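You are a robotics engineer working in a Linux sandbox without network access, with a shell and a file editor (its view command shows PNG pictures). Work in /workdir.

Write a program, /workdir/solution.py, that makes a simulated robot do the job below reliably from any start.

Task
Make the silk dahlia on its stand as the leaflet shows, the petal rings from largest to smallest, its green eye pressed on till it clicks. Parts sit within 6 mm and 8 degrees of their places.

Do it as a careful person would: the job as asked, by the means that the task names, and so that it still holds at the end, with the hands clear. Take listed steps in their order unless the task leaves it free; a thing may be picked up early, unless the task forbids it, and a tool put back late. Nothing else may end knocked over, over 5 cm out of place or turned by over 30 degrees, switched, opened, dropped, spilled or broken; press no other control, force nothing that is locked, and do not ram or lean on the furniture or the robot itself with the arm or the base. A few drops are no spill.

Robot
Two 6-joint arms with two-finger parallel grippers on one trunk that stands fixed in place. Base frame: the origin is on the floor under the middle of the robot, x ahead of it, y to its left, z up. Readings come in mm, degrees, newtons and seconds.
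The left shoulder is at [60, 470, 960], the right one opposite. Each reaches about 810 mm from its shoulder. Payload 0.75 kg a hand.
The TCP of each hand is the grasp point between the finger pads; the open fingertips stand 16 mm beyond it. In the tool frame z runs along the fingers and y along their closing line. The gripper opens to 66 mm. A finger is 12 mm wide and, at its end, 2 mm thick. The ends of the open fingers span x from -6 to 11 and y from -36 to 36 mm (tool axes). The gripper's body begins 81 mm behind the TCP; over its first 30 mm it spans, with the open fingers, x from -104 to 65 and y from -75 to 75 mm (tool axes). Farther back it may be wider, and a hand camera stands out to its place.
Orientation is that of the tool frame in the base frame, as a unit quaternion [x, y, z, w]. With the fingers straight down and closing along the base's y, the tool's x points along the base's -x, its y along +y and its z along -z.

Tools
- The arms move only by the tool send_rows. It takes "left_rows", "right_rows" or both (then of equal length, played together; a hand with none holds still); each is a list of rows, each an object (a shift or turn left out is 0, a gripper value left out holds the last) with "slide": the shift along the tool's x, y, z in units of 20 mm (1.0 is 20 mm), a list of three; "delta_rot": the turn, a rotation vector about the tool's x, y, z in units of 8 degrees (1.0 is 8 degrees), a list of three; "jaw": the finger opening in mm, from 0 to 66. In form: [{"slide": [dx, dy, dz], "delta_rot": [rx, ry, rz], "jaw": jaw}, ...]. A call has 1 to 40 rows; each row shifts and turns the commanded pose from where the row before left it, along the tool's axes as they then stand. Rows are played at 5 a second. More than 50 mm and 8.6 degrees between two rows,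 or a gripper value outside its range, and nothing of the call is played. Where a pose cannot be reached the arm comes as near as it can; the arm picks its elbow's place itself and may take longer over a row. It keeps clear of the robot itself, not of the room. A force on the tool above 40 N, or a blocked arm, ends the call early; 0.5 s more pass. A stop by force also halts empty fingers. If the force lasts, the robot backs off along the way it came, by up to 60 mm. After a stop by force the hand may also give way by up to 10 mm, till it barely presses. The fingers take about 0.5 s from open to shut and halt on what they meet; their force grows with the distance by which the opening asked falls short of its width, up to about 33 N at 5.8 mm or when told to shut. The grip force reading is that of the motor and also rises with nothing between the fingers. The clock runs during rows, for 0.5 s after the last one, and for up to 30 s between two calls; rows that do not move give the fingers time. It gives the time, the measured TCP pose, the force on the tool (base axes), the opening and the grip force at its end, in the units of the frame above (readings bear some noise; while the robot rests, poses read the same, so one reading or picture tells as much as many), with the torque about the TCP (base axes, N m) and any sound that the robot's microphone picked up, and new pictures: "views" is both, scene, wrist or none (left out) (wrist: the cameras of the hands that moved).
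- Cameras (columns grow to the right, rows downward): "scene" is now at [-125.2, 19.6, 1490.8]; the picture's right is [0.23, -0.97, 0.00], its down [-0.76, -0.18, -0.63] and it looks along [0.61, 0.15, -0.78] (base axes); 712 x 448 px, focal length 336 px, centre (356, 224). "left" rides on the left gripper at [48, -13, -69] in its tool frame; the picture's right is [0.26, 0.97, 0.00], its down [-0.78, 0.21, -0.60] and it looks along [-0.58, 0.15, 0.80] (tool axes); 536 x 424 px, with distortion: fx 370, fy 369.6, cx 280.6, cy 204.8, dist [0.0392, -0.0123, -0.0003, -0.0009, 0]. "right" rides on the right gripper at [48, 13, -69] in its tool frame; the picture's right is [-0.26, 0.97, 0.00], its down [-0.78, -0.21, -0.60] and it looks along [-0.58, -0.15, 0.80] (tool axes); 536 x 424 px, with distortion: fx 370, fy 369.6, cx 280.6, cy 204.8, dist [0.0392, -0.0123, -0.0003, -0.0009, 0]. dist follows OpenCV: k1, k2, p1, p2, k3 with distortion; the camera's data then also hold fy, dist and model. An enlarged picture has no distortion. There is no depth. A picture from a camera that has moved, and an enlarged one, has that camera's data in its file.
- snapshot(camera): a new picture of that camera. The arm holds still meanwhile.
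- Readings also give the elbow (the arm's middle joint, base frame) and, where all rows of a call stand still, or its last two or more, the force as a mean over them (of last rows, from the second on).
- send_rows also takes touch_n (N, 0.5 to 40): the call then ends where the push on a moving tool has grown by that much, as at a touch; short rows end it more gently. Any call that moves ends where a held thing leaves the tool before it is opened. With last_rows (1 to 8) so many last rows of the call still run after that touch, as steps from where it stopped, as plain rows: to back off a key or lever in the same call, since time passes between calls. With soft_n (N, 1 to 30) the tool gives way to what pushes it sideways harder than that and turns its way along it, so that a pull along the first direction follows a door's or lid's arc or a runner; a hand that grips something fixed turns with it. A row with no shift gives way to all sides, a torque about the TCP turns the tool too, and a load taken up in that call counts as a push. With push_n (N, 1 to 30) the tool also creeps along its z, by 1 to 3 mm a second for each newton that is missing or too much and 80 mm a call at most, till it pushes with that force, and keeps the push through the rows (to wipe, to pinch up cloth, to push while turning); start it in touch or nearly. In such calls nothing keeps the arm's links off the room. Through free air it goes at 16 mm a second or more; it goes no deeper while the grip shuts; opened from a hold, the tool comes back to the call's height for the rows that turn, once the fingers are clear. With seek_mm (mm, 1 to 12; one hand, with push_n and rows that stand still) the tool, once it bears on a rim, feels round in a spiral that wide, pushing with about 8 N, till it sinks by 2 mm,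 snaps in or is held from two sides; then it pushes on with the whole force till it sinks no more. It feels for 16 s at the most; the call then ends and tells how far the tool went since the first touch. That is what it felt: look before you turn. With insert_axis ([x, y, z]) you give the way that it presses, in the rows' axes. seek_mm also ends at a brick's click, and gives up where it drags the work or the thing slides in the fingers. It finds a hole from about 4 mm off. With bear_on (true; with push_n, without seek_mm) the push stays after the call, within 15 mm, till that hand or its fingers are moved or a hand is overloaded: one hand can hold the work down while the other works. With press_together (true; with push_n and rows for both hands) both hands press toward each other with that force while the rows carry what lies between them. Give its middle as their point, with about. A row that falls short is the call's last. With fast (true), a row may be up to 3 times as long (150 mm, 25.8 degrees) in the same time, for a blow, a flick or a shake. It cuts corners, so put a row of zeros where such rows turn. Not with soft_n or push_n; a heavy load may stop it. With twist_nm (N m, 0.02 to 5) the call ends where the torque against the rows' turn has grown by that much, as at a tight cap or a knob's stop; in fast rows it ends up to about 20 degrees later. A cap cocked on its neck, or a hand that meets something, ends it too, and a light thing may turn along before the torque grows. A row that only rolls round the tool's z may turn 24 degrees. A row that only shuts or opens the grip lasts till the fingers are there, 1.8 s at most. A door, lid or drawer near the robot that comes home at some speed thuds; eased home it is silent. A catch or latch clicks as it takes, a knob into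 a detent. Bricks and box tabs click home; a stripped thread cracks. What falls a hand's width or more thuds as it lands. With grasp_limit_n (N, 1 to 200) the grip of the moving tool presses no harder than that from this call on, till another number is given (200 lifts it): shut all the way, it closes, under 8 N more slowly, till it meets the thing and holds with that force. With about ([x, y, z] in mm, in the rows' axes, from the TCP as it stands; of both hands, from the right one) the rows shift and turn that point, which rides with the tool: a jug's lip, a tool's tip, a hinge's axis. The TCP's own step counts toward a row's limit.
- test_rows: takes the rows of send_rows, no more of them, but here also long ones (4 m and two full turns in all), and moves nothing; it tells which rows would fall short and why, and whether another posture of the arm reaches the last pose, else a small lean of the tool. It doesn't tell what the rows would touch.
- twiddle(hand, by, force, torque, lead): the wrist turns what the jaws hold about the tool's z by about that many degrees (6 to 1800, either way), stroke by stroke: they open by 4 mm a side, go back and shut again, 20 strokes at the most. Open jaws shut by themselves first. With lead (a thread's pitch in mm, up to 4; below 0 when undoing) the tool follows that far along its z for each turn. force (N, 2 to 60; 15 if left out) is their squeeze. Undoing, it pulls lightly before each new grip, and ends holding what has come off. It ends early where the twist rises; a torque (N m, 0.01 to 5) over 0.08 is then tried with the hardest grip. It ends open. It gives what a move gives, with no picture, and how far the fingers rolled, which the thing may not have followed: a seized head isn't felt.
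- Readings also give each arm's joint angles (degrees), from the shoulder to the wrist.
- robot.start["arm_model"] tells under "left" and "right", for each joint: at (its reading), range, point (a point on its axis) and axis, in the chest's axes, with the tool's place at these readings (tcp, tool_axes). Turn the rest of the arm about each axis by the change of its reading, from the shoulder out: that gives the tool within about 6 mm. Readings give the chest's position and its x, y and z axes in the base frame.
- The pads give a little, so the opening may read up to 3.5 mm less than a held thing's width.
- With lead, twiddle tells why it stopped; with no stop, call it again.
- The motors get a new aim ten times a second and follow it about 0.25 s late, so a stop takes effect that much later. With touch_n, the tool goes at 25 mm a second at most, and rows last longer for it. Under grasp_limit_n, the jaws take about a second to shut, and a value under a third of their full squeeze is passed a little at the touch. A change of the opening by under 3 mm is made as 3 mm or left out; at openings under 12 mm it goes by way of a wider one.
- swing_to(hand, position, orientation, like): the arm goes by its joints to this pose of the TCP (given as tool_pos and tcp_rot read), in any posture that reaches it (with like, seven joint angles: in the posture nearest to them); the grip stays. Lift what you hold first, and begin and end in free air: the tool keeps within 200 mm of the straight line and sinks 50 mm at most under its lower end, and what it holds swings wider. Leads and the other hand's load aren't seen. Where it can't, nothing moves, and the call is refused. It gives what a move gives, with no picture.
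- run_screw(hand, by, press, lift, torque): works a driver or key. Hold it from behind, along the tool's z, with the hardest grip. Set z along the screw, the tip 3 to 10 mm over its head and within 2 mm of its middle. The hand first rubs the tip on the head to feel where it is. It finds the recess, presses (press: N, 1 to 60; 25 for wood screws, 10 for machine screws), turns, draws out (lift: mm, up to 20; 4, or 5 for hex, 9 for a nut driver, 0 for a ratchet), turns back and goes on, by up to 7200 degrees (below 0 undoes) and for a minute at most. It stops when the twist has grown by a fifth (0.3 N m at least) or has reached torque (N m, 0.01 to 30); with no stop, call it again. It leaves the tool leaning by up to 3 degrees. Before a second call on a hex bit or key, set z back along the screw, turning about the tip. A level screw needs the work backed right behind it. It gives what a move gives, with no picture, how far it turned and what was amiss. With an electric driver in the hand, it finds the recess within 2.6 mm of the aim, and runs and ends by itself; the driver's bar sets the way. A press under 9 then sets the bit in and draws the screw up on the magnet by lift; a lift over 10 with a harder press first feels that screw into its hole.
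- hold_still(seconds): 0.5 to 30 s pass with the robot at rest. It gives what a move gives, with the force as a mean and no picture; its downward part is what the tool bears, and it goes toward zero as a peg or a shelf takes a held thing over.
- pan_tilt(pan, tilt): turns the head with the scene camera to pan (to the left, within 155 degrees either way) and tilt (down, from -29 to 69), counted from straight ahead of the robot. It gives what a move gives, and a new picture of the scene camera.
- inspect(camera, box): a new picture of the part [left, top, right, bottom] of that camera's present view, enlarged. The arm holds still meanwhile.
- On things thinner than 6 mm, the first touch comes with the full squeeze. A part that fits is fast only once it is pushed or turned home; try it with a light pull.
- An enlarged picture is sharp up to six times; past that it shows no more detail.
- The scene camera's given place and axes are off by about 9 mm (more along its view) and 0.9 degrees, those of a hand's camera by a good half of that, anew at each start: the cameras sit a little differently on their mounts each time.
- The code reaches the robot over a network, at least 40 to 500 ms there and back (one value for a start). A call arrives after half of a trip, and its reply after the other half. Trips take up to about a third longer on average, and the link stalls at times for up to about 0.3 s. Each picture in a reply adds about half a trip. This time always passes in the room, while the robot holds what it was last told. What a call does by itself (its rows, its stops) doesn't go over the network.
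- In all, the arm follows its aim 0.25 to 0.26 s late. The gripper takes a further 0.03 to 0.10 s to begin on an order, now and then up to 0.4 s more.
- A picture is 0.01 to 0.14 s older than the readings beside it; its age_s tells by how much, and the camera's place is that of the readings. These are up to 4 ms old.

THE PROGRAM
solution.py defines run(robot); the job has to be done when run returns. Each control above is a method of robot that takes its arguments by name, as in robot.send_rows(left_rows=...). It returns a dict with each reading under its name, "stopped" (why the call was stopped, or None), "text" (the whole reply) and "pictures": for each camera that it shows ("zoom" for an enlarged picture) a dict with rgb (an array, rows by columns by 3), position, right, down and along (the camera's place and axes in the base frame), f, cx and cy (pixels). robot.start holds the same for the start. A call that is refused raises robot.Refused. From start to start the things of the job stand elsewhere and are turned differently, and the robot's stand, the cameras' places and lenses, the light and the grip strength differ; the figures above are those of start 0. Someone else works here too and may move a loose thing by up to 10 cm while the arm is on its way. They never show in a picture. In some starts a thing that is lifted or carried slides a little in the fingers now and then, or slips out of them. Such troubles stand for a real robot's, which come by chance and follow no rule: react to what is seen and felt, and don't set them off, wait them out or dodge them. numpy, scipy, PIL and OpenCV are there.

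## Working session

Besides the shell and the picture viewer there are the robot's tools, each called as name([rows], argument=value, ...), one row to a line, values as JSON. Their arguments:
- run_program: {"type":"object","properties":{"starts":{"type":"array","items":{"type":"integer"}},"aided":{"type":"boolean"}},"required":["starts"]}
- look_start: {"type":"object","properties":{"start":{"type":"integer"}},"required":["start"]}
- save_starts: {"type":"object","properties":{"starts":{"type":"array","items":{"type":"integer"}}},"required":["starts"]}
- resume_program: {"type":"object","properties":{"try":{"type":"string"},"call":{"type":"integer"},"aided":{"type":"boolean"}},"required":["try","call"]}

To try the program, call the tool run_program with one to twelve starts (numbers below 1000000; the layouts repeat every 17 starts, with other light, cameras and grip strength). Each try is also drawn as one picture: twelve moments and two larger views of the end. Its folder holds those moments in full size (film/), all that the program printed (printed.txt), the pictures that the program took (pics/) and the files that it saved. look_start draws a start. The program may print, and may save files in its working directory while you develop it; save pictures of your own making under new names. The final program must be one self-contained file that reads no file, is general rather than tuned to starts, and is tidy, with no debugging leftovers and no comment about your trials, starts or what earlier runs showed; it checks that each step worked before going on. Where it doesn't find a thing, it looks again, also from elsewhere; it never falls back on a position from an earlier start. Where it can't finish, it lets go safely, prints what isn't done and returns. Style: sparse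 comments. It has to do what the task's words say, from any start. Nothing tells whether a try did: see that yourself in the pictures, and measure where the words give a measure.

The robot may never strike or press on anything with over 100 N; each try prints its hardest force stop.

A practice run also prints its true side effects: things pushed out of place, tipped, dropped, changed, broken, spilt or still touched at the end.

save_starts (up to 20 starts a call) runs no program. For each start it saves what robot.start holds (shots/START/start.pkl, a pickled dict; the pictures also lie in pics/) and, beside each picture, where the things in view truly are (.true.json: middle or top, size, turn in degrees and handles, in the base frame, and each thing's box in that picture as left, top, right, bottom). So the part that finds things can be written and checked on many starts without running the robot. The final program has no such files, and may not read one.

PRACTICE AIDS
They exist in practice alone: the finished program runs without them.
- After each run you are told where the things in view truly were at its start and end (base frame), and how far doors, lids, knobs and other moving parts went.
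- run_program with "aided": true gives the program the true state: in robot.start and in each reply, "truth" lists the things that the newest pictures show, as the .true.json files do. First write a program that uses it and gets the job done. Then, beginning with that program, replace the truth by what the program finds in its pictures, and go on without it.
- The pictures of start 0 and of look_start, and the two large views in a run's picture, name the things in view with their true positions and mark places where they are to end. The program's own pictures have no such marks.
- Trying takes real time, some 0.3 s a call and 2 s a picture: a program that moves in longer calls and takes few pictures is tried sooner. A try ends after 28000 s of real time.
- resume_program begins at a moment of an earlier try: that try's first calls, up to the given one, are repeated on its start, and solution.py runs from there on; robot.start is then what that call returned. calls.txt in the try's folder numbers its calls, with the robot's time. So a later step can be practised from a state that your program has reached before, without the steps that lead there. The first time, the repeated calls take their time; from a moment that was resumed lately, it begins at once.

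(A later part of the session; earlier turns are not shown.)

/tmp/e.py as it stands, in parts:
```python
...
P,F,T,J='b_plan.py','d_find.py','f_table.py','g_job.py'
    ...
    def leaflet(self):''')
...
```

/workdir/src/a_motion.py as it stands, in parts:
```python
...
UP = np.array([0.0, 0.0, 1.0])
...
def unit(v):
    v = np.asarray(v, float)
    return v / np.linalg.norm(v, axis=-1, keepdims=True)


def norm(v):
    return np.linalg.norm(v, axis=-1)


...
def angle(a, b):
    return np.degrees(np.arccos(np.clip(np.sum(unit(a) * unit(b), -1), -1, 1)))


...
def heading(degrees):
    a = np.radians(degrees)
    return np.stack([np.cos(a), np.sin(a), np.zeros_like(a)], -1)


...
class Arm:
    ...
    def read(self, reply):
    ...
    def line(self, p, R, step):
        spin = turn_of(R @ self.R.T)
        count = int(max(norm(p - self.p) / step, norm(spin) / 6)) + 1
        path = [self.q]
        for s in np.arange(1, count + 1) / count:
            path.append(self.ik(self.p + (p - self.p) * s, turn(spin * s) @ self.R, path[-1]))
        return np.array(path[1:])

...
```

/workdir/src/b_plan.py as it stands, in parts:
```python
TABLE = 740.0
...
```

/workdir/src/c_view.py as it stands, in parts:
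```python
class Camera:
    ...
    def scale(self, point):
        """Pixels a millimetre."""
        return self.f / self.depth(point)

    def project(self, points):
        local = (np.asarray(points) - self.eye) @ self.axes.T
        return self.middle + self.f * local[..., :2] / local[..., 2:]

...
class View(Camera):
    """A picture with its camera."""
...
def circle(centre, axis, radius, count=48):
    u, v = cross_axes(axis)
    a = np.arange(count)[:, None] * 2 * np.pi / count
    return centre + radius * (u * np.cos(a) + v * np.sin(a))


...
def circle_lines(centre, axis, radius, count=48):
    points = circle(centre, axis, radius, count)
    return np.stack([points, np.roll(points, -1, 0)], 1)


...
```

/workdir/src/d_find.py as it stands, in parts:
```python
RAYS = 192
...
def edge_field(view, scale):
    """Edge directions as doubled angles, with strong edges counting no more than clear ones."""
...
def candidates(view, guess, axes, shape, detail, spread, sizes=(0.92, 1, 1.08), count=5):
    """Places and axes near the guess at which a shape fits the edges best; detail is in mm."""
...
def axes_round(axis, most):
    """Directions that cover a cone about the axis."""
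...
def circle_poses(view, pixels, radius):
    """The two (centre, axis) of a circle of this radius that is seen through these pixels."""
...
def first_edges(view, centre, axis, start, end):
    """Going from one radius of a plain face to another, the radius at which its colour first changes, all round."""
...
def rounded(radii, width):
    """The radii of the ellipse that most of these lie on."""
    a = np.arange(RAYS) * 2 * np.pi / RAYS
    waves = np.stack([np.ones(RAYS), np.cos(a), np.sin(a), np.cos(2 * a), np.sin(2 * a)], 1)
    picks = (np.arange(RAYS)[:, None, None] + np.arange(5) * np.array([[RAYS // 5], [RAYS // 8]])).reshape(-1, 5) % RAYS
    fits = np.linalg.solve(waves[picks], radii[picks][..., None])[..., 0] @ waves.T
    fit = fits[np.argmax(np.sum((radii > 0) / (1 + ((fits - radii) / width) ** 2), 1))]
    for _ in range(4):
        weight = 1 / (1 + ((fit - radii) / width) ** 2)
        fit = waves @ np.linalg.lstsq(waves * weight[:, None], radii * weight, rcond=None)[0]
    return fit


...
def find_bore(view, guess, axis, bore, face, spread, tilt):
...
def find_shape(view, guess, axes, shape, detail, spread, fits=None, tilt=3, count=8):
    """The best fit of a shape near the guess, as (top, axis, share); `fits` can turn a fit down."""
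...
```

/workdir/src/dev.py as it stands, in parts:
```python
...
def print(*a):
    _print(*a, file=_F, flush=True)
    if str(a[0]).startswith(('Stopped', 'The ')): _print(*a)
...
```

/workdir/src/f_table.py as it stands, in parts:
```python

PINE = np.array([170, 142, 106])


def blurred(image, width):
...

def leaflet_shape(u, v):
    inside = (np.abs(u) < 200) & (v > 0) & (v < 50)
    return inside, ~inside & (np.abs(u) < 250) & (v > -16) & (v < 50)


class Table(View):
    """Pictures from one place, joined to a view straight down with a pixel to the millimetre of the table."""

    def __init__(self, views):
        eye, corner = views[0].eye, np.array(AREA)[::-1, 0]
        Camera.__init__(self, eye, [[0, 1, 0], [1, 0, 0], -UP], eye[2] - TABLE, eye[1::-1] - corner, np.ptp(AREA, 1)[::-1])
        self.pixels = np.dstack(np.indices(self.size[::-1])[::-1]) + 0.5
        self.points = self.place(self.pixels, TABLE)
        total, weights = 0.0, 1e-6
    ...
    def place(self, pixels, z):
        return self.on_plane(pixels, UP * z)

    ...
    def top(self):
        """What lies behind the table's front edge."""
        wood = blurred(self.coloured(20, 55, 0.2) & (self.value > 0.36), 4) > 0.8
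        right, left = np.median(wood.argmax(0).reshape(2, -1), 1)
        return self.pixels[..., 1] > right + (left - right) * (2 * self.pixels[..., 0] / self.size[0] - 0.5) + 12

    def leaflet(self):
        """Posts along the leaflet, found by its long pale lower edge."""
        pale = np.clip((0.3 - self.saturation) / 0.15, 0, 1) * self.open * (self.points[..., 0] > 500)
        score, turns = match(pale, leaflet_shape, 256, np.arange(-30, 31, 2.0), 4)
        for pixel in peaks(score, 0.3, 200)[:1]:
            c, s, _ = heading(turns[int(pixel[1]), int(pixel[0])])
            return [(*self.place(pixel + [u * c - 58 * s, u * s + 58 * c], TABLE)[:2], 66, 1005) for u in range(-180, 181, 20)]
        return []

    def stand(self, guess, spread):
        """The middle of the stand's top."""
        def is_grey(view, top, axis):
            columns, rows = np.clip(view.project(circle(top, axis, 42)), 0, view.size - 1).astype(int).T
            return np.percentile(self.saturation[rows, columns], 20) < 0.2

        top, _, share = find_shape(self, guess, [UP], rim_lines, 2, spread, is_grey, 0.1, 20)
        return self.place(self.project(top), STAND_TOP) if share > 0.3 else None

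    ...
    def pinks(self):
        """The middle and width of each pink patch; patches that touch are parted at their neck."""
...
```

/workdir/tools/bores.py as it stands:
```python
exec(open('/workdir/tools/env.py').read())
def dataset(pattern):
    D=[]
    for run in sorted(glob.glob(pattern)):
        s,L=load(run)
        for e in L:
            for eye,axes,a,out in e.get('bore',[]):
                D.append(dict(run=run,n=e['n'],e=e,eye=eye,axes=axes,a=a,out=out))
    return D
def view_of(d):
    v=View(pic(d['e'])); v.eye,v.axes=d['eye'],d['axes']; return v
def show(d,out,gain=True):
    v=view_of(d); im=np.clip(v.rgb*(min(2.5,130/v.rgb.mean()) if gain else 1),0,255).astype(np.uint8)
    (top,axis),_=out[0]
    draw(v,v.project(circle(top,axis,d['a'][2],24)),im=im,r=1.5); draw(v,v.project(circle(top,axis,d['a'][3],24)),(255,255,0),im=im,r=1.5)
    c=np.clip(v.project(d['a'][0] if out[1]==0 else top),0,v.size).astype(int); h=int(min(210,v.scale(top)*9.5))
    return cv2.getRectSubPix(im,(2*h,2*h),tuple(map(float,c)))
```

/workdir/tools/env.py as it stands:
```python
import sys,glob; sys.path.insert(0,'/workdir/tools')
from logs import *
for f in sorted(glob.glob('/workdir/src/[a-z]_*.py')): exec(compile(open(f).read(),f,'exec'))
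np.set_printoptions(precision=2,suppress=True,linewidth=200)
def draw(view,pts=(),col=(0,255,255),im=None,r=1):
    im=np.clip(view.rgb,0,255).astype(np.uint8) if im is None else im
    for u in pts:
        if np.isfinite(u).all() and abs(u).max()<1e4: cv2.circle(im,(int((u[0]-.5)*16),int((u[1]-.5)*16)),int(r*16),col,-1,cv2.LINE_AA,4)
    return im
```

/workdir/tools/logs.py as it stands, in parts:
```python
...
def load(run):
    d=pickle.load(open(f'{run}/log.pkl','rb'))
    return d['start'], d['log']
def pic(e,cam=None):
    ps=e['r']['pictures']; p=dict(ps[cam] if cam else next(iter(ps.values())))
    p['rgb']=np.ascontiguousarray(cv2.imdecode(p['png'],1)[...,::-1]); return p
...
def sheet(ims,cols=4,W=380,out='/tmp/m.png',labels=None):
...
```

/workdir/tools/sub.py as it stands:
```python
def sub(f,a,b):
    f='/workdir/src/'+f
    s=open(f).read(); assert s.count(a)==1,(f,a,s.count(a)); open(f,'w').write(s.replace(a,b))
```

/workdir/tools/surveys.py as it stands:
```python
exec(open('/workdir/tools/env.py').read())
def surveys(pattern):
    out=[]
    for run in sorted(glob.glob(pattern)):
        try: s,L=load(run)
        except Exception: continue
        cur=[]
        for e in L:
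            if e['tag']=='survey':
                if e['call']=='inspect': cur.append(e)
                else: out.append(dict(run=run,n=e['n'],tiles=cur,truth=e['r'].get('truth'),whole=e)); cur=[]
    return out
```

```bash
cd /workdir && python3 - <<'E'
exec(open('/workdir/tools/bores.py').read())
D=[d for d in dataset('runs/045_start70') if d['n']==259]
d=D[0]; v=view_of(d); guess,axis,bore,face,spread,tilt=d['a']
def shape(view, top, axis): return np.vstack([circle_lines(top, axis, radius, 96) for radius in (bore, face)])
F=candidates(v,guess,axes_round(axis,tilt),shape,bore/5,spread)
for c,a in F:
    print(c-guess,angle(a,axis),v.project(c))
    for st in (a,axis):
        centre,ax=c,st
        for it in range(3):
            px=1/v.scale(centre); f=first_edges(v,centre,ax,bore+1.9,bore-1.3); r=rounded(f,0.7*px)
            print('   ',np.percentile(f,[5,25,50,75,95]),np.abs(r-bore).max())
            rim=v.project(centre+circle(0,ax,1,RAYS)*r[:,None]); P=circle_poses(v,rim,bore)
            if not P or np.abs(r-bore).max()>2.2: break
            P.sort(key=lambda p:-p[1]@ax); centre,ax=P[0]
    break
print(v.project(guess),v.size)
im=show(d,d['out']); cv2.imwrite('/tmp/m.png',im[...,::-1])
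E
```

```text
[ 1.5   1.38 -7.72] 13.999999999999973 [272.51 209.14]
    [2.42 2.92 3.69 4.11 4.8 ] 1.1759176576598094
    [2.98 2.99 3.03 4.67 4.84] 0.16534052388899179
    [2.99 3.   3.   4.66 4.85] 7.803686518412485
    [2.32 2.93 3.67 3.96 4.79] 0.9617509178571342
    [2.99 3.   3.   4.65 4.85] 7.8888013445157075
[269.73 211.57] [536 421]
```

```bash
cd /workdir && python3 - <<'E'
exec(open('/workdir/tools/bores.py').read())
D=[d for d in dataset('runs/045_start70') if d['n']==259]
d=D[0]; v=view_of(d); guess,axis,bore,face,spread,tilt=d['a']
def shape(view, top, axis): return np.vstack([circle_lines(top, axis, radius, 96) for radius in (bore, face)])
c,a=candidates(v,guess,axes_round(axis,tilt),shape,bore/5,spread)[0]
centre,ax=c,a; ims=[]
for it in range(3):
    px=1/v.scale(centre); f=first_edges(v,centre,ax,bore+1.9,bore-1.3); r=rounded(f,0.7*px)
    im=draw(v,v.project(centre+circle(0,ax,1,RAYS)*f[:,None]),(255,0,0)); draw(v,v.project(centre+circle(0,ax,1,RAYS)*r[:,None])[::3],im=im); ims.append(im)
    rim=v.project(centre+circle(0,ax,1,RAYS)*r[:,None]); P=circle_poses(v,rim,bore)
    if not P: break
    P.sort(key=lambda p:-p[1]@ax); centre,ax=P[0]
sheet(ims,3,466)
E
```

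```text
(no output)
```

View /tmp/m.png

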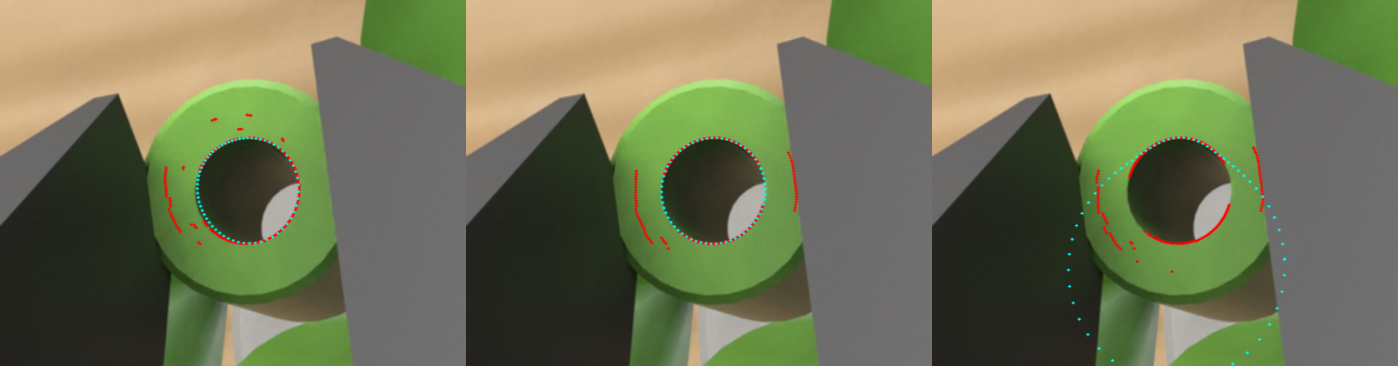

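```bash
cd /workdir && python3 - <<'E'
import sys; sys.path.insert(0,'tools')
from sub import sub
sub('d_find.py',"""    picks = (np.arange(RAYS)[:, None, None] + np.arange(5) * np.array([[RAYS // 5], [RAYS // 8]])).reshape(-1, 5) % RAYS
""","""    spacings = np.array([[0, 2, 4, 6, 8], [0, 1.25, 2.5, 3.75, 5], [0, 1, 2, 5, 6.5], [0, 1.5, 3.3, 4.8, 7.3]]) * RAYS / 10
    picks = (np.arange(RAYS)[:, None, None] + spacings.astype(int)).reshape(-1, 5) % RAYS
""")
E
cat > /tmp/reg.py <<'E'
exec(open('/workdir/tools/bores.py').read())
from multiprocessing import Pool
D=dataset('runs/04[45]*')
def f(i):
    d=D[i]; o=find_bore(view_of(d),*d['a']); return o[1],d['out'][1],norm(o[0][0][0]-d['out'][0][0][0])
with Pool(6) as p: R=np.array(p.map(f,range(len(D))))
print(len(D),'old<0.4',(R[:,1]<0.4).sum(),'new<0.4',(R[:,0]<0.4).sum(), 'mean',R[:,1].mean(),R[:,0].mean())
for d,r in zip(D,R):
    if abs(r[0]-r[1])>0.25 or (r[2]>2 and r[0]>0.4): print(d['run'],d['n'],d['a'][2:],r)
E
nproc; time python3 /tmp/reg.py
```

```text
2
1548 old<0.4 112 new<0.4 108 mean 0.8635171054048234 0.8661780314372935
runs/044_start68 21 (3.0, 6.4, 35, 45) [ 0.41  0.39 16.66]
runs/044_start68 757 (3.0, 8.55, 40, 56) [ 0.28  0.   37.99]
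runs/044_start68 798 (3.0, 8.55, 40, 56) [ 0.    0.29 36.07]
runs/044_start68 833 (3.0, 8.55, 40, 56) [ 0.    0.26 12.69]
runs/044_start68 845 (3.0, 8.55, 40, 56) [ 0.    0.3  36.79]
runs/044_start68 871 (3.0, 8.55, 40, 56) [ 0.32  0.   42.69]
runs/044_start68 886 (3.0, 8.55, 40, 56) [ 0.33  0.   50.51]
runs/045_start70 259 (3.0, 5.9, 6, 28) [0.69 0.   3.57]
runs/045_start70 260 (3.0, 5.9, 16, 56) [0.69 0.   4.02]
runs/045_start70 261 (3.0, 5.9, 6, 14) [0.69 0.   3.29]
real	3m9.518s
user	6m13.007s
sys	0m1.216s
```

```bash
cd /workdir && cat tools/chk_survey.py | head -50; python3 - <<'E'
exec(open('/workdir/tools/env.py').read())
s,L=load('runs/045_start70')
V=[View(pic(e)) for e in L[470:484] if e['tag']=='survey' and e['call']=='inspect']
T=Table(V); print(len(V))
T.open&=T.top()
print([(T.place(p,757).round(),round(w)) for p,w in T.pinks()])
for t in L[483]['r']['truth']: print(t['name'],t['centre'],t['size'],t.get('tilt'))
cv2.imwrite('/tmp/m.png',np.clip(T.rgb,0,255).astype(np.uint8)[::-1,::-1,::-1])
E
```

```text
exec(open('/workdir/tools/surveys.py').read())
import time
S=surveys(sys.argv[1]); ims=[]; lab=[]; seen=set(); worst={}; margins=[]
for s in S:
    tr=s['truth'] or []
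    get=lambda k,size=None:[t for t in tr if k in t['name'] and (size is None or t['size'][0]==size)]
    key=(s['run'],tuple(tuple(t['centre']) for t in tr if t['centre'][2]<800 and 'board' not in t['name']), tuple(t['centre'][2]>800 for t in tr))
    if key in seen or not get('stand'): continue
    seen.add(key)
    T=Table([View(pic(e)) for e in s['tiles']])
    walls=T.leaflet(); T.open&=~T.covered(walls); st=T.stand(); tst=np.array(get('stand')[0]['centre'])+UP*20
    bad=[]
    if st is None or norm(st-tst)>35: bad.append(('stand',st)); st=tst
    off=st-tst
    lf=get('leaflet')
    if not walls or (lf and norm(np.mean(walls,0)[:2]-lf[0]['centre'][:2]-off[:2])>30): bad.append('leaflet')
    posts=[(*st[:2],54,STAND_TOP)]
    stem=get('stem'); c=np.array(stem[0]['centre']) if stem else None
    if c is not None and norm(c[:2]-tst[:2])>60 and 830<c[2]<845:
        f=T.stem(); blk=c+off
        if f is None or norm((f-c-off)[:2])>25: bad.append(('stem',f))
        else: worst['stem']=max(worst.get('stem',0),norm((f-c-off)[:2]))
        posts.append((*blk[:2],10,930))
    elif c is None or norm(c[:2]-tst[:2])<20: T.open&=~T.covered([(*st[:2],70,900),(*st[:2],30,935)])
    if 'blk' in globals(): posts.append((*blk[:2],26,BOARD+36))
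    col=[t for t in get('collar') if t['centre'][2]<790]
    P=[col[:1] if len(col)==2 else [],col[-1:],get('calyx')]+[get('ring',z) for z in (124,110,96,82,62,48)]+[get('crown'),get('eye')]
    parts={p:np.array(t[0]['centre']) for p,t in zip(leaflet_parts(),P) if t and t[0]['centre'][2]<790}
    F=T.find(list(parts),posts)
    for p,c in parts.items():
        d=[norm((f-c-off)[:2]) for f in F[p]]; k=int(np.argmin(d)) if d else -1
        if k<0 or d[k]>28 or k>(p.colour=='leaf' and len(col)==2): bad.append((p.name,k,round(d[k]) if d else None))
        else: worst[p.colour]=max(worst.get(p.colour,0),round(d[k]))
        if p.colour=='cream' and len(F[p]): margins.append([round(float(T.dbg[int(q[1]),int(q[0])]),2) for q in T.creams(posts)[:2]])
    if bad:
        print(s['run'],s['n'],bad); im=np.clip(T.rgb,0,255).astype(np.uint8); im[~T.open]//=2
        for p in parts: draw(T,[T.project(f) for f in F[p][:1]],(0,255,255),im,5)
        ims.append(im[::-1,::-1][40:,100:-30]); lab.append(f"{s['run']} {s['n']}")
print(len(seen),worst); print(*margins)
if ims: sheet(ims[:8],2,700,labels=lab)
8
[(array([319., 345., 757.]), 90), (array([557., 193., 757.]), 77), (array([576.,  36., 757.]), 118), (array([ 722., -141.,  757.]), 66), (array([623.,  -1., 757.]), 122), (array([ 340., -223.,  757.]), 56), (array([753., -16., 757.]), 42), (array([906., 100., 757.]), 32)]
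flower stand [486.0, 19.0, 760.0] [100.0, 100.0, 40.0] 0
dahlia stem [486.0, 21.0, 835.0] [13.0, 13.0, 178.0] 1
dahlia leaf collar [486.0, 20.0, 811.0] [124.0, 34.0, 18.0] 1
dahlia leaf collar [486.0, 21.0, 829.0] [124.0, 34.0, 18.0] 1
dahlia calyx [486.0, 22.0, 844.0] [48.0, 48.0, 13.0] 1
petal ring [486.0, 21.0, 857.0] [124.0, 118.0, 12.0] 1
petal ring [486.0, 22.0, 870.0] [110.0, 105.0, 20.0] 1
petal ring [315.0, 353.0, 758.0] [96.0, 91.0, 24.0] 27
petal ring [541.0, 198.0, 761.0] [82.0, 78.0, 26.0] 0
petal ring [321.0, -212.0, 762.0] [62.0, 59.0, 28.0] 0
petal ring [379.0, -329.0, 760.0] [48.0, 46.0, 24.0] 0
stamen crown [391.0, -391.0, 755.0] [30.0, 28.0, 14.0] 0
flower eye [536.0, -320.0, 755.0] [16.0, 16.0, 14.0] 0
dahlia parts board [471.0, 299.0, 747.0] [240.0, 300.0, 15.0] 0
dahlia trimmings board [464.0, -286.0, 757.0] [240.0, 300.0, 34.0] 0
```

View /tmp/m.png

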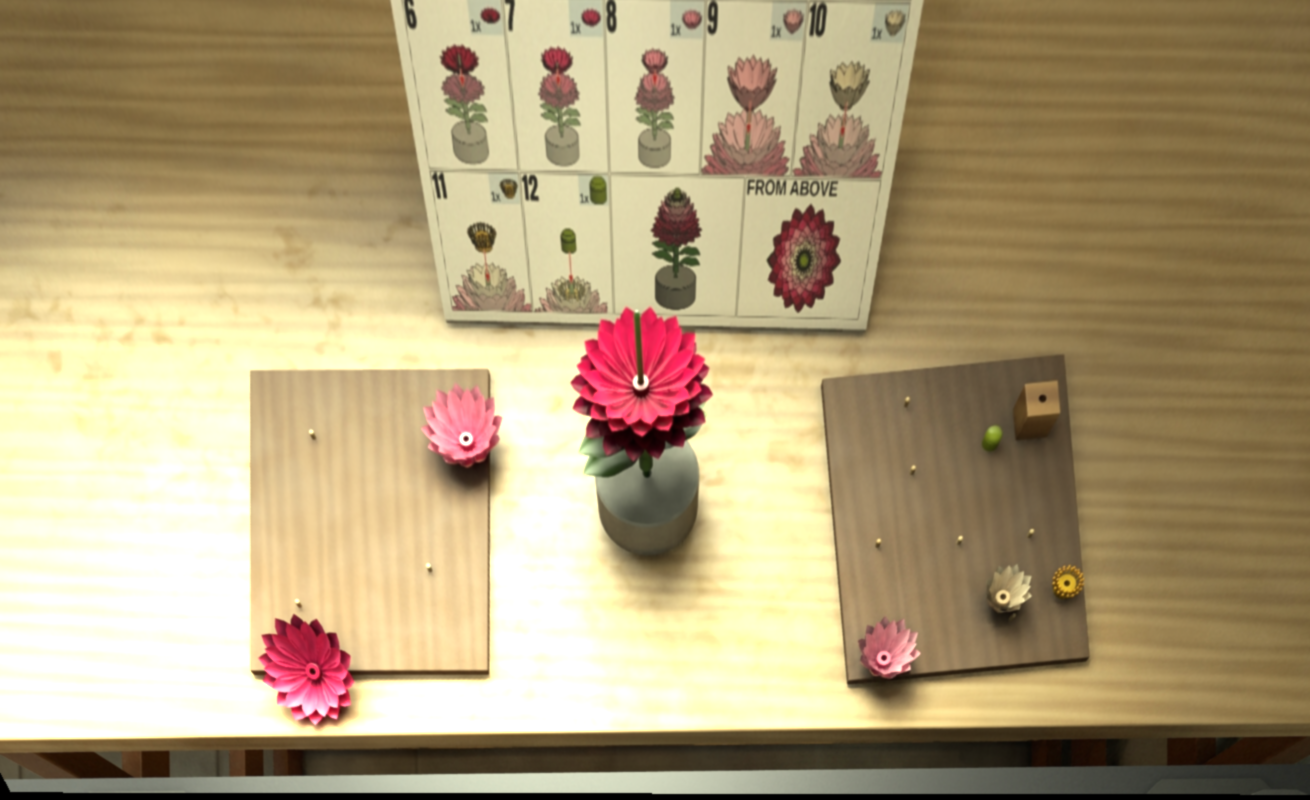

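```bash
cd /workdir && cat tools/surveys.py; cat > /tmp/leaf.py <<'E'
exec(open('/workdir/tools/surveys.py').read())
import os
out=[]
for run in sorted(glob.glob('runs/0[234]*')):
    try: S=surveys(run)
    except Exception as e: continue
    S=[s for s in S if s['truth'] and len(s['tiles'])>=6]
    for s in (S[:1]+S[1:][-1:]):
        T=Table([View(pic(e)) for e in s['tiles']])
        out.append(dict(run=run,n=s['n'],truth=s['truth'],tiles=[e['r']['pictures'] for e in s['tiles']]))
        w=T.leaflet(); lf=[t for t in s['truth'] if 'leaflet' in t['name']]
        m=np.mean(w,0)[:2] if w else None
        if not lf or m is None or norm(m-lf[0]['centre'][:2])>30: print(run,s['n'],m,[(t['centre'],t.get('turn')) for t in lf])
pickle.dump(out,open('/workdir/surveys.pkl','wb')); print(len(out))
E
time python3 /tmp/leaf.py 2>&1 | tail -50
```

```text
exec(open('/workdir/tools/env.py').read())
def surveys(pattern):
    out=[]
    for run in sorted(glob.glob(pattern)):
        try: s,L=load(run)
        except Exception: continue
        cur=[]
        for e in L:
            if e['tag']=='survey':
                if e['call']=='inspect': cur.append(e)
                else: out.append(dict(run=run,n=e['n'],tiles=cur,truth=e['r'].get('truth'),whole=e)); cur=[]
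    return out
runs/042_start49 659 [738.96 160.98] []
runs/042_start52 11 [ 715.96 -127.98] []
runs/042_start52 795 [ 715.96 -127.98] []
runs/042_start58 11 [811.44  18.07] []
runs/042_start58 700 [814.44  10.07] []
runs/042_start61 11 [762.86 129.95] []
runs/042_start61 759 [762.86 129.95] []
runs/042_start63 11 [782.12 -22.93] []
runs/042_start63 113 [782.12 -22.93] []
runs/042_start64 13 [702.86  74.05] []
runs/042_start64 160 [702.86  74.05] []
runs/043_start51 13 [842.12  20.07] []
runs/043_start51 255 [842.12  20.07] []
runs/043_start53 13 [722.96 -19.02] []
runs/043_start53 626 [766.99  42.41] []
runs/043_start55 11 [753.73 -52.94] []
runs/043_start55 154 [747.12 -26.93] []
runs/043_start57 11 [734.96  21.02] []
runs/043_start57 112 [732.  23.] []
runs/043_start62 11 [716.  82.] []
runs/043_start62 483 [716.  82.] []
runs/043_start69 11 [726.96 -99.98] []
runs/043_start69 721 [726.96 -99.98] []
runs/043_start75 11 [814.44  22.07] []
runs/043_start75 222 [814.44  22.07] []
runs/043_start78 11 [746.96 124.98] []
runs/043_start78 234 [746.96 124.98] []
runs/044_start51 13 [846.12  -3.93] []
runs/044_start51 528 [846.12  -3.93] []
runs/044_start62 11 [716.  82.] []
runs/044_start62 117 [716.  82.] []
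runs/044_start68 13 [810.12  16.07] []
runs/044_start68 904 [810.12  16.07] []
runs/044_start75 11 [814.44  22.07] []
runs/044_start75 738 [814.44  22.07] []
runs/044_start78 11 [746.96 124.98] []
runs/044_start78 917 [746.96 123.98] []
runs/044_start86 13 [ 700. -101.] []
runs/044_start86 780 [ 700. -101.] []
runs/045_start68 13 [810.12  16.07] []
runs/045_start68 120 [810.12  16.07] []
runs/045_start70 13 None []
runs/045_start70 960 None []
runs/045_start71 11 [738.86   6.05] []
runs/045_start71 732 [776.5   59.16] []
runs/045_start78 11 [746.96 124.98] []
runs/045_start78 750 [746.96 124.98] []
runs/045_start86 13 [ 700. -101.] []
runs/045_start86 761 [ 700. -101.] []
98
real	1m52.953s
user	1m52.393s
sys	0m4.595s
```

```bash
cd /workdir && cat > /tmp/leaf2.py <<'E'
exec(open('/workdir/tools/env.py').read())
S=pickle.load(open('/workdir/surveys.pkl','rb'))
def table(s): return Table([View(pic(dict(r=dict(pictures=p)))) for p in s['tiles']])
ims=[];lab=[]
for s in S:
    if (s['run'][5:],s['n']) in [('045_start70',13),('043_start53',13),('043_start53',626),('045_start71',11),('045_start71',732),('043_start55',11),('043_start51',13),('042_start61',11),('042_start52',11)]:
        T=table(s); im=np.clip(T.rgb,0,255).astype(np.uint8); w=T.leaflet()
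        draw(T,[T.project(np.r_[p[:2],TABLE]) for p in w],(0,0,255),im,4)
        ims.append(im[::-1,::-1][:520,200:-200]); lab.append(f"{s['run']} {s['n']}")
sheet(ims,3,500,labels=lab)
E
python3 /tmp/leaf2.py
```

```text
(no output)
```

View /tmp/m.png

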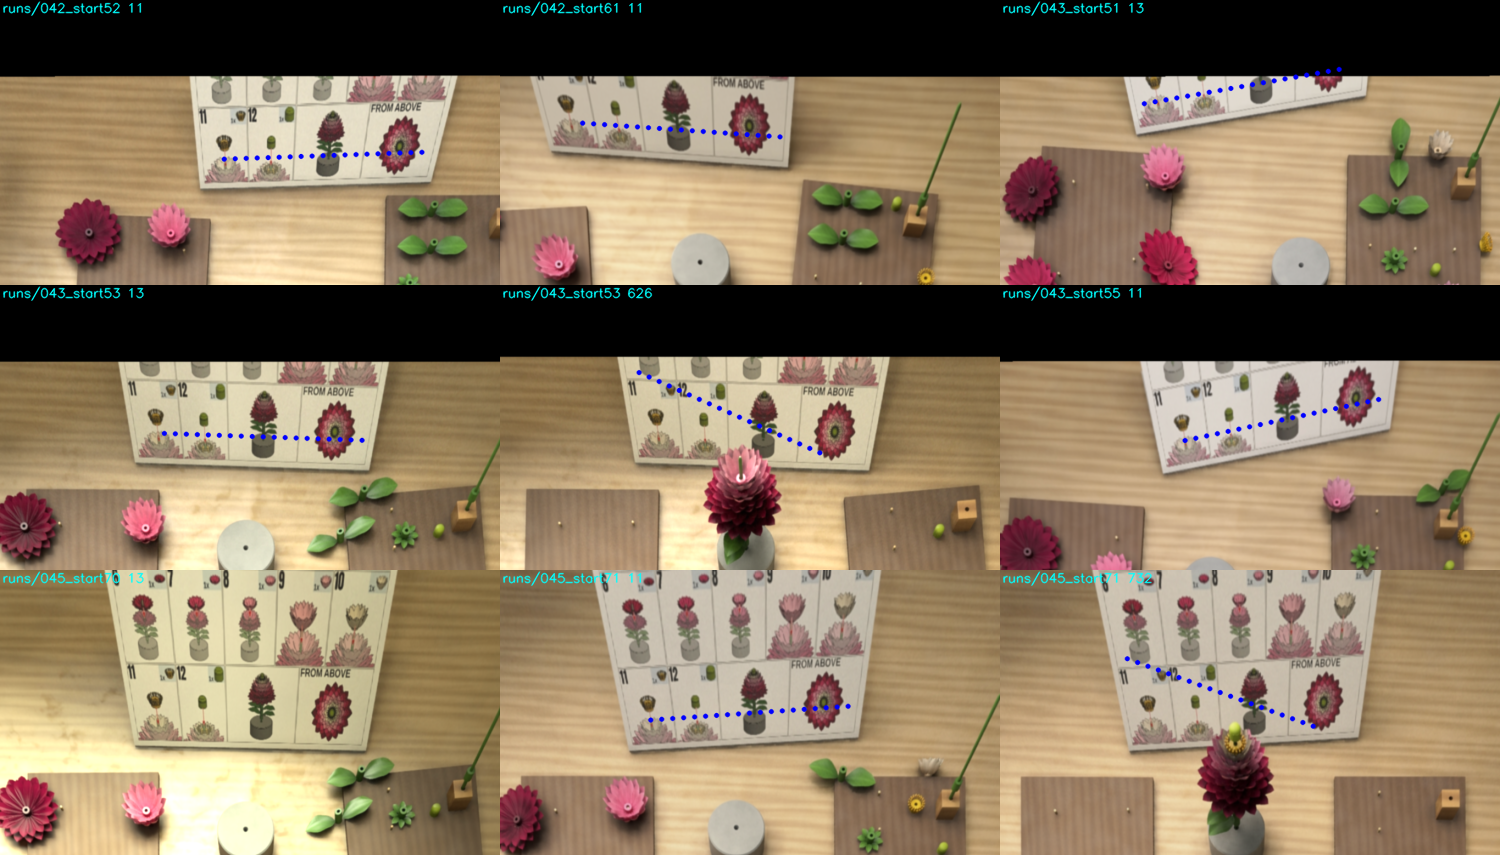

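```bash
cd /workdir && cat > /tmp/leaf3.py <<'E'
exec(open('/workdir/tools/env.py').read())
S=pickle.load(open('/workdir/surveys.pkl','rb'))
def table(s): return Table([View(pic(dict(r=dict(pictures=p)))) for p in s['tiles']])
s=[s for s in S if (s['run'][5:],s['n'])==('045_start78',11)][0]
T=table(s); print(T.eye)
im=np.clip(T.rgb,0,255).astype(np.uint8)
x0,x1,y0,y1=430,800,450,1100
im=cv2.resize(im[x0:x1,y0:y1],None,fx=2,fy=2)
for k in range(0,y1-y0,50): cv2.putText(im,str(k+y0),(2*k,12),0,.4,(0,0,255)); cv2.line(im,(2*k,0),(2*k,20),(0,0,255))
for k in range(0,x1-x0,50): cv2.putText(im,str(k+x0),(0,2*k),0,.4,(0,0,255)); cv2.line(im,(0,2*k),(20,2*k),(0,0,255))
cv2.imwrite('/tmp/m.png',im[...,::-1])
E
python3 /tmp/leaf3.py
```

```text
[-121.9    0.1 1492.2]
```

View /tmp/m.png

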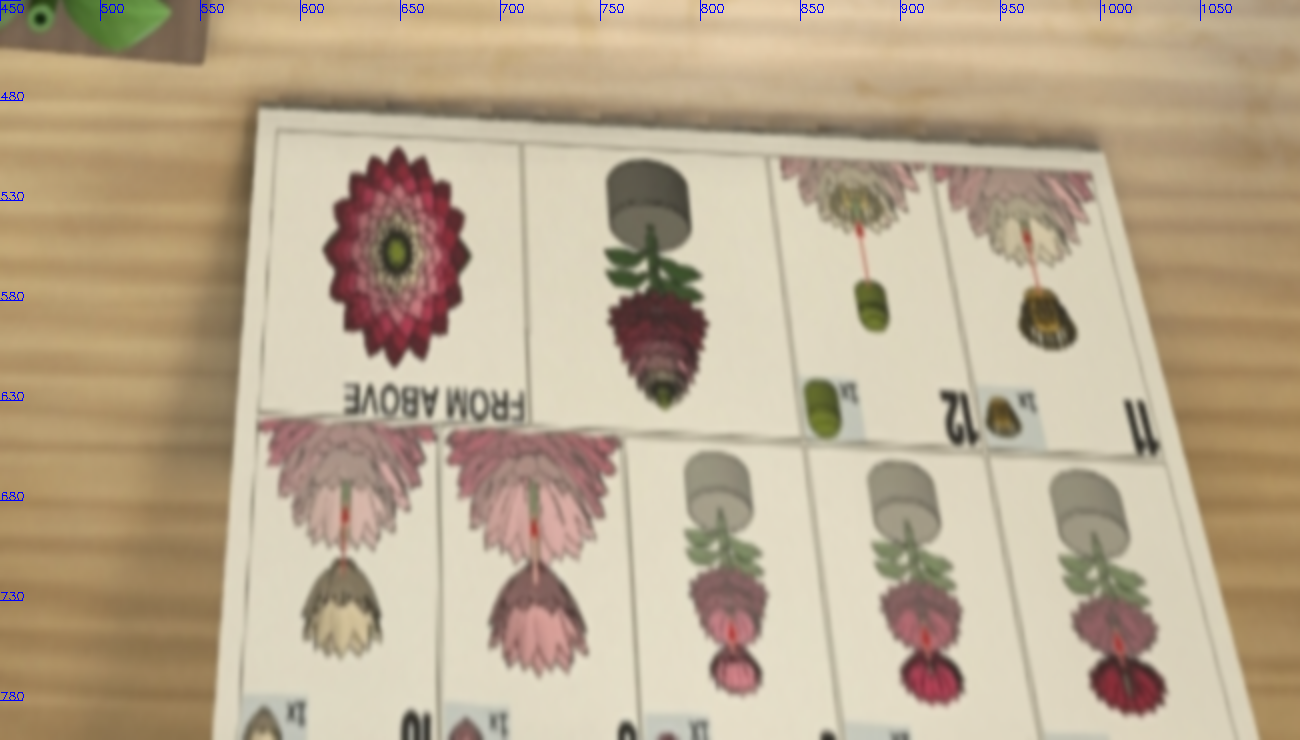

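```bash
cd /workdir && python3 - <<'E'
import sys; sys.path.insert(0,'tools')
from sub import sub
sub('f_table.py','''def leaflet_shape(u, v):
    inside = (np.abs(u) < 200) & (v > 0) & (v < 50)
    return inside, ~inside & (np.abs(u) < 250) & (v > -16) & (v < 50)
''','''def leaflet_lines(view, foot, facing):
    """The leaflet's lower edge, its sides and the line over its last row of pictures."""
    side = unit(np.cross(UP, facing))
    lines = ((-211, 0), (211, 0)), ((-200, 95), (200, 95)), ((-211, 0), (-211, 130)), ((211, 0), (211, 130))
    points = foot + np.array([np.linspace(*line, 40) for line in lines]) @ [side, np.cross(facing, side)]
    return np.stack([points[:, :-1], points[:, 1:]], 2).reshape(-1, 2, 3)
''')
s=open('src/f_table.py').read()
a=s.index('    def leaflet(self):'); b=s.index('    def stand(self')
s=s[:a]+'''    def leaflet(self):
        """Posts along the leaflet, which leans back by 30 degrees."""
        facings = UP / 2 - heading(np.arange(-20, 21)) * 0.866
        foot, facing, share = max((find_shape(self, np.array([720, y, TABLE]), facings, leaflet_lines, 4, 150, tilt=1, count=2)
                                   for y in (-130, 0, 130)), key=lambda found: found[2])
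        side, foot = unit(np.cross(UP, facing)), self.place(self.project(foot), TABLE)
        self.dbg = share
        return [(*(foot + side * u + np.cross(UP, side) * 58)[:2], 66, 1005) for u in range(-180, 181, 20) if share > 0.3]

'''+s[b:]
open('src/f_table.py','w').write(s)
E
cat > /tmp/leaf2.py <<'E'
exec(open('/workdir/tools/env.py').read())
import time
S=pickle.load(open('/workdir/surveys.pkl','rb'))
def table(s): return Table([View(pic(dict(r=dict(pictures=p)))) for p in s['tiles']])
def f(s):
    T=table(s); t=time.process_time(); w=T.leaflet(); t=time.process_time()-t
    return int(s['run'].split('start')[1])%17,s['run'][5:],s['n'],np.mean(w,0)[:2].round() if w else None,round(float(np.degrees(np.arctan2(w[0][0]-w[-1][0],abs(w[0][1]-w[-1][1])))),1) if w else None,round(T.dbg,2),round(t,1)
from multiprocessing import Pool
with Pool(2) as p: R=p.map(f,[s for s in S if s['run']>'runs/041'])
for r in sorted(R,key=lambda r:r[:3]): print(*r)
E
time python3 /tmp/leaf2.py
```

```text
0 042_start34 11 [756.  -9.] -0.2 0.47 2.9
0 042_start34 696 [844.  33.] -12.1 0.38 2.8
0 043_start51 13 [ 773. -211.] 0.7 0.45 3.5
0 043_start51 255 [678. -19.] -0.9 0.42 3.6
0 044_start51 13 [849.  12.] -10.4 0.56 3.2
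0 044_start51 528 [849.  12.] -10.6 0.6 3.1
0 044_start68 13 [816.   7.] -10.0 0.7 3.1
0 044_start68 904 [816.   5.] -11.5 0.65 3.3
0 045_start68 13 [816.   6.] -8.8 0.6 3.4
0 045_start68 120 [816.   5.] -9.7 0.61 4.1
1 041_start35 10 [707. -71.] -2.1 0.64 3.5
1 041_start35 439 [707. -71.] -1.8 0.65 3.0
1 042_start52 11 [ 716. -114.] -0.5 0.62 4.6
1 042_start52 795 [ 716. -112.] 0.0 0.67 4.8
1 043_start69 11 [730. -86.] 0.6 0.57 3.1
1 043_start69 721 [729. -81.] -1.5 0.71 3.4
1 044_start86 13 [699. -82.] -0.3 0.64 3.1
1 044_start86 780 [699. -91.] -1.8 0.74 3.4
1 045_start86 13 [699. -91.] -1.6 0.6 3.2
1 045_start86 761 [ 854. -115.] -1.1 0.65 4.1
2 043_start53 13 [726. -10.] 1.4 0.71 4.8
2 043_start53 626 [726.  -8.] 1.3 0.71 3.4
2 045_start70 13 [726. -11.] 2.1 0.62 3.5
2 045_start70 960 [785.   4.] 2.1 0.6 3.1
3 041_start37 12 [753.  26.] -3.4 0.76 2.9
3 041_start37 739 [753.  26.] -3.9 0.78 2.9
3 045_start71 11 [795.  22.] -3.5 0.62 3.8
3 045_start71 732 [788.  21.] -2.7 0.65 3.1
4 043_start55 11 [753. -32.] -11.1 0.56 3.1
4 043_start55 154 [753. -31.] -12.3 0.53 3.1
6 043_start57 11 [738.  35.] -0.4 0.88 3.5
6 043_start57 112 [738.  35.] -0.6 0.86 3.4
7 041_start41 10 [767.  13.] -0.1 0.54 2.9
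7 041_start41 823 [739.  11.] -0.3 0.53 3.1
7 042_start58 11 [766.  18.] -0.8 0.49 3.9
7 042_start58 700 [810.  27.] -8.8 0.44 3.8
7 043_start75 11 [770.  23.] 2.1 0.43 3.1
7 043_start75 222 [769.  32.] -0.6 0.51 3.1
7 044_start75 11 [822.  23.] -5.7 0.4 3.2
7 044_start75 738 [ 839. -148.] -7.4 0.51 3.9
9 042_start43 13 [755.   9.] -8.5 0.56 3.0
9 042_start43 115 [756.  10.] -8.2 0.53 3.0
10 041_start44 12 [762. 133.] 0.8 0.65 2.8
10 041_start44 799 [792. 137.] -0.4 0.54 2.9
10 042_start61 11 [762. 152.] 1.5 0.51 3.1
10 042_start61 759 [767. 148.] 4.3 0.62 3.2
10 043_start78 11 [753. 137.] 4.1 0.68 3.7
10 043_start78 234 [753. 137.] 4.1 0.69 4.2
10 044_start78 11 [753. 138.] 2.4 0.8 3.4
10 044_start78 917 [753. 138.] 2.8 0.8 3.5
10 045_start78 11 [753. 138.] 2.5 0.79 3.2
10 045_start78 750 [753. 138.] 2.5 0.78 3.2
11 043_start62 11 [720.  91.] -0.2 0.68 3.1
11 043_start62 483 [723.  96.] -0.1 0.8 3.3
11 044_start62 11 [724.  96.] -0.5 0.76 3.5
11 044_start62 117 [723.  88.] -0.4 0.71 4.0
12 041_start46 10 [748. -35.] -10.5 0.74 2.8
12 041_start46 253 [749. -36.] -12.6 0.53 3.7
12 042_start63 11 [782.  -4.] -11.5 0.47 4.1
12 042_start63 113 [759. 119.] -11.8 0.41 3.4
13 041_start47 10 [728.  56.] -5.8 0.83 3.0
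13 041_start47 348 [728.  55.] -5.4 0.59 2.9
13 042_start64 13 [706.  67.] -3.4 0.72 3.1
13 042_start64 160 [709.  66.] -3.9 0.8 3.0
14 041_start48 12 [768.  92.] -1.6 0.6 2.9
14 041_start48 176 [767.  92.] -0.6 0.5 3.0
15 042_start49 13 [759. 176.] -0.4 0.51 3.0
15 042_start49 659 [754.  -2.] 0.1 0.44 3.2
16 041_start50 12 [766. 115.] 4.6 0.42 3.0
16 041_start50 139 [776. 114.] 9.0 0.67 2.9
real	2m42.401s
user	5m8.674s
sys	0m6.936s
```

```bash
cd /workdir && python3 - <<'E'
s=open('src/f_table.py').read()
a=s.index('def leaflet_lines'); b=s.index('class Table')
s=s[:a]+s[b:]
a=s.index('    def leaflet(self):'); b=s.index('    def stand(self')
s=s[:a]+'''    def leaflet(self):
        """Posts along the leaflet, which leans back by 30 degrees; found by its outline and the line over its last pictures."""
        field, best = edge_field(self, 0.25), (0.1, [])
        feet = np.stack(np.meshgrid(np.arange(590, 850, 3), np.arange(-240, 241, 4), TABLE), -1).reshape(-1, 1, 3)
        for back in heading(np.arange(-18, 18.1, 1.5)):
            sheet, scores = np.array([np.cross(UP, back), back / 2 + UP * 0.866]), []
            for line in LEAFLET:
                pixels = self.project(feet + np.linspace(*line, 24) @ sheet)
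                dx, dy = unit(pixels[:, -1] - pixels[:, 0]).T
                found = cv2.remap(field, np.float32(pixels / 4 - 0.5), None, cv2.INTER_LINEAR).mean(1)
                scores.append(np.maximum(found[:, 0] * (dy * dy - dx * dx) - found[:, 1] * 2 * dx * dy, 0.03))
            score = np.exp(np.log(scores).mean(0))
            if score.max() > best[0]:
                best = score.max(), feet[np.argmax(score)] + back * 58 + sheet[0] * np.arange(-180, 181, 20)[:, None]
        self.dbg = best[0]
        return [(x, y, 66, 1005) for x, y, _ in best[1]]

'''+s[b:]
s=s.replace('''PINE = np.array([170, 142, 106])
''','''PINE = np.array([170, 142, 106])
LEAFLET = ((-205, 0), (205, 0)), ((-200, 95), (200, 95)), ((-210, 0), (-210, 130)), ((210, 0), (210, 130))
''')
open('src/f_table.py','w').write(s)
E
sed -i "s/if s\['run'\]>'runs\/041'/if s['run']>'runs\/042'/" /tmp/leaf2.py; time python3 /tmp/leaf2.py | awk '{printf "%s | ", $0; if (NR%2==0) print ""}'
```

```text
0 042_start34 11 [675.  -4.] 0.0 0.4 2.0 | 0 042_start34 696 [759.  11.] 3.0 0.23 2.0 | 
0 043_start51 13 [678. -20.] 0.0 0.39 1.9 | 0 043_start51 255 [678. -20.] 0.0 0.38 2.1 | 
0 044_start51 13 [851.  13.] 9.0 0.78 1.9 | 0 044_start51 528 [851.  13.] 9.0 0.76 1.9 | 
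0 044_start68 13 [817.  15.] 15.0 0.47 1.9 | 0 044_start68 904 [812.  11.] 10.5 0.51 2.0 | 
0 045_start68 13 [817.  15.] 15.0 0.47 1.9 | 0 045_start68 120 [815.   9.] 9.0 0.5 1.8 | 
1 042_start52 11 [ 720. -110.] 1.5 0.76 2.2 | 1 042_start52 795 [ 720. -110.] 1.5 0.79 2.0 | 
1 043_start69 11 [732. -80.] 0.0 0.67 2.0 | 1 043_start69 721 [729. -80.] 0.0 0.72 2.1 | 
1 044_start86 13 [705. -88.] 0.0 0.83 1.8 | 1 044_start86 780 [705. -88.] 0.0 0.83 1.9 | 
1 045_start86 13 [705. -88.] 0.0 0.83 1.9 | 1 045_start86 761 [705. -88.] 0.0 0.83 1.9 | 
2 043_start53 13 [726.   1.] -3.0 0.7 2.0 | 2 043_start53 626 [726.   1.] -3.0 0.65 2.0 | 
2 045_start70 13 [735.   2.] -1.5 0.82 1.9 | 2 045_start70 960 [735.   2.] -1.5 0.76 2.6 | 
3 045_start71 11 [741.  19.] 3.0 0.83 2.0 | 3 045_start71 732 [741.  19.] 3.0 0.78 1.8 | 
4 043_start55 11 [755. -33.] 10.5 0.66 2.7 | 4 043_start55 154 [750. -32.] 7.5 0.64 2.0 | 
6 043_start57 11 [738.  36.] 0.0 0.72 2.2 | 6 043_start57 112 [738.  36.] 0.0 0.73 2.1 | 
7 042_start58 11 [783.  24.] 7.5 0.35 1.9 | 7 042_start58 700 [783.  24.] 0.0 0.5 1.9 | 
7 043_start75 11 [ 762. -120.] 0.0 0.3 2.1 | 7 043_start75 222 [ 762. -120.] 0.0 0.3 2.4 | 
7 044_start75 11 [819.  36.] 7.5 0.8 2.0 | 7 044_start75 738 [816.  34.] 6.0 0.8 1.9 | 
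9 042_start43 13 [753.   8.] 7.5 0.65 2.1 | 9 042_start43 115 [758.   9.] 9.0 0.72 2.0 | 
10 042_start61 11 [762. 148.] 0.0 0.58 1.9 | 10 042_start61 759 [774. 155.] -4.5 0.48 2.4 | 
10 043_start78 11 [756. 137.] -3.0 0.69 1.9 | 10 043_start78 234 [756. 137.] -3.0 0.69 1.9 | 
10 044_start78 11 [756. 137.] -3.0 0.8 2.0 | 10 044_start78 917 [756. 137.] -3.0 0.82 1.9 | 
10 045_start78 11 [756. 137.] -3.0 0.83 1.8 | 10 045_start78 750 [756. 137.] -3.0 0.82 1.9 | 
11 043_start62 11 [723.  90.] -1.5 0.62 1.9 | 11 043_start62 483 [738.  92.] 0.0 0.63 1.9 | 
11 044_start62 11 [723.  90.] -1.5 0.71 2.5 | 11 044_start62 117 [723.  90.] -1.5 0.7 2.3 | 
12 042_start63 11 [773.  -7.] 9.0 0.49 1.9 | 12 042_start63 113 [780.  -4.] 7.5 0.69 1.9 | 
13 042_start64 13 [711.  65.] 4.5 0.78 1.9 | 13 042_start64 160 [711.  65.] 4.5 0.77 2.0 | 
15 042_start49 13 [744. 174.] -1.5 0.69 2.0 | 15 042_start49 659 [744. 174.] -1.5 0.7 1.9 | 
real	1m28.715s
user	2m46.285s
sys	0m2.277s
```

```bash
cd /workdir && cat > /tmp/leaf4.py <<'E'
exec(open('/workdir/tools/env.py').read())
S=pickle.load(open('/workdir/surveys.pkl','rb'))
def table(s): return Table([View(pic(dict(r=dict(pictures=p)))) for p in s['tiles']])
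ims=[];lab=[]
for s in S:
    if (s['run'][5:],s['n']) in [('045_start68',13),('045_start68',120),('044_start51',13),('045_start70',960)]:
        T=table(s); im=np.clip(T.rgb,0,255).astype(np.uint8); w=np.array(T.leaflet())
        side=np.r_[unit(w[-1,:2]-w[0,:2]),0]; back=np.cross(side,UP); foot=np.r_[w.mean(0)[:2],TABLE]-58*back
        for line in LEAFLET: draw(T,T.project(foot+np.linspace(*line,24)@np.array([side,back/2+UP*.866])),(0,0,255),im,2)
        ims.append(im[::-1,::-1][:400,300:-300]); lab.append(f"{s['run']} {s['n']}")
sheet(ims,2,700,labels=lab)
E
python3 /tmp/leaf4.py
```

```text
(no output)
```

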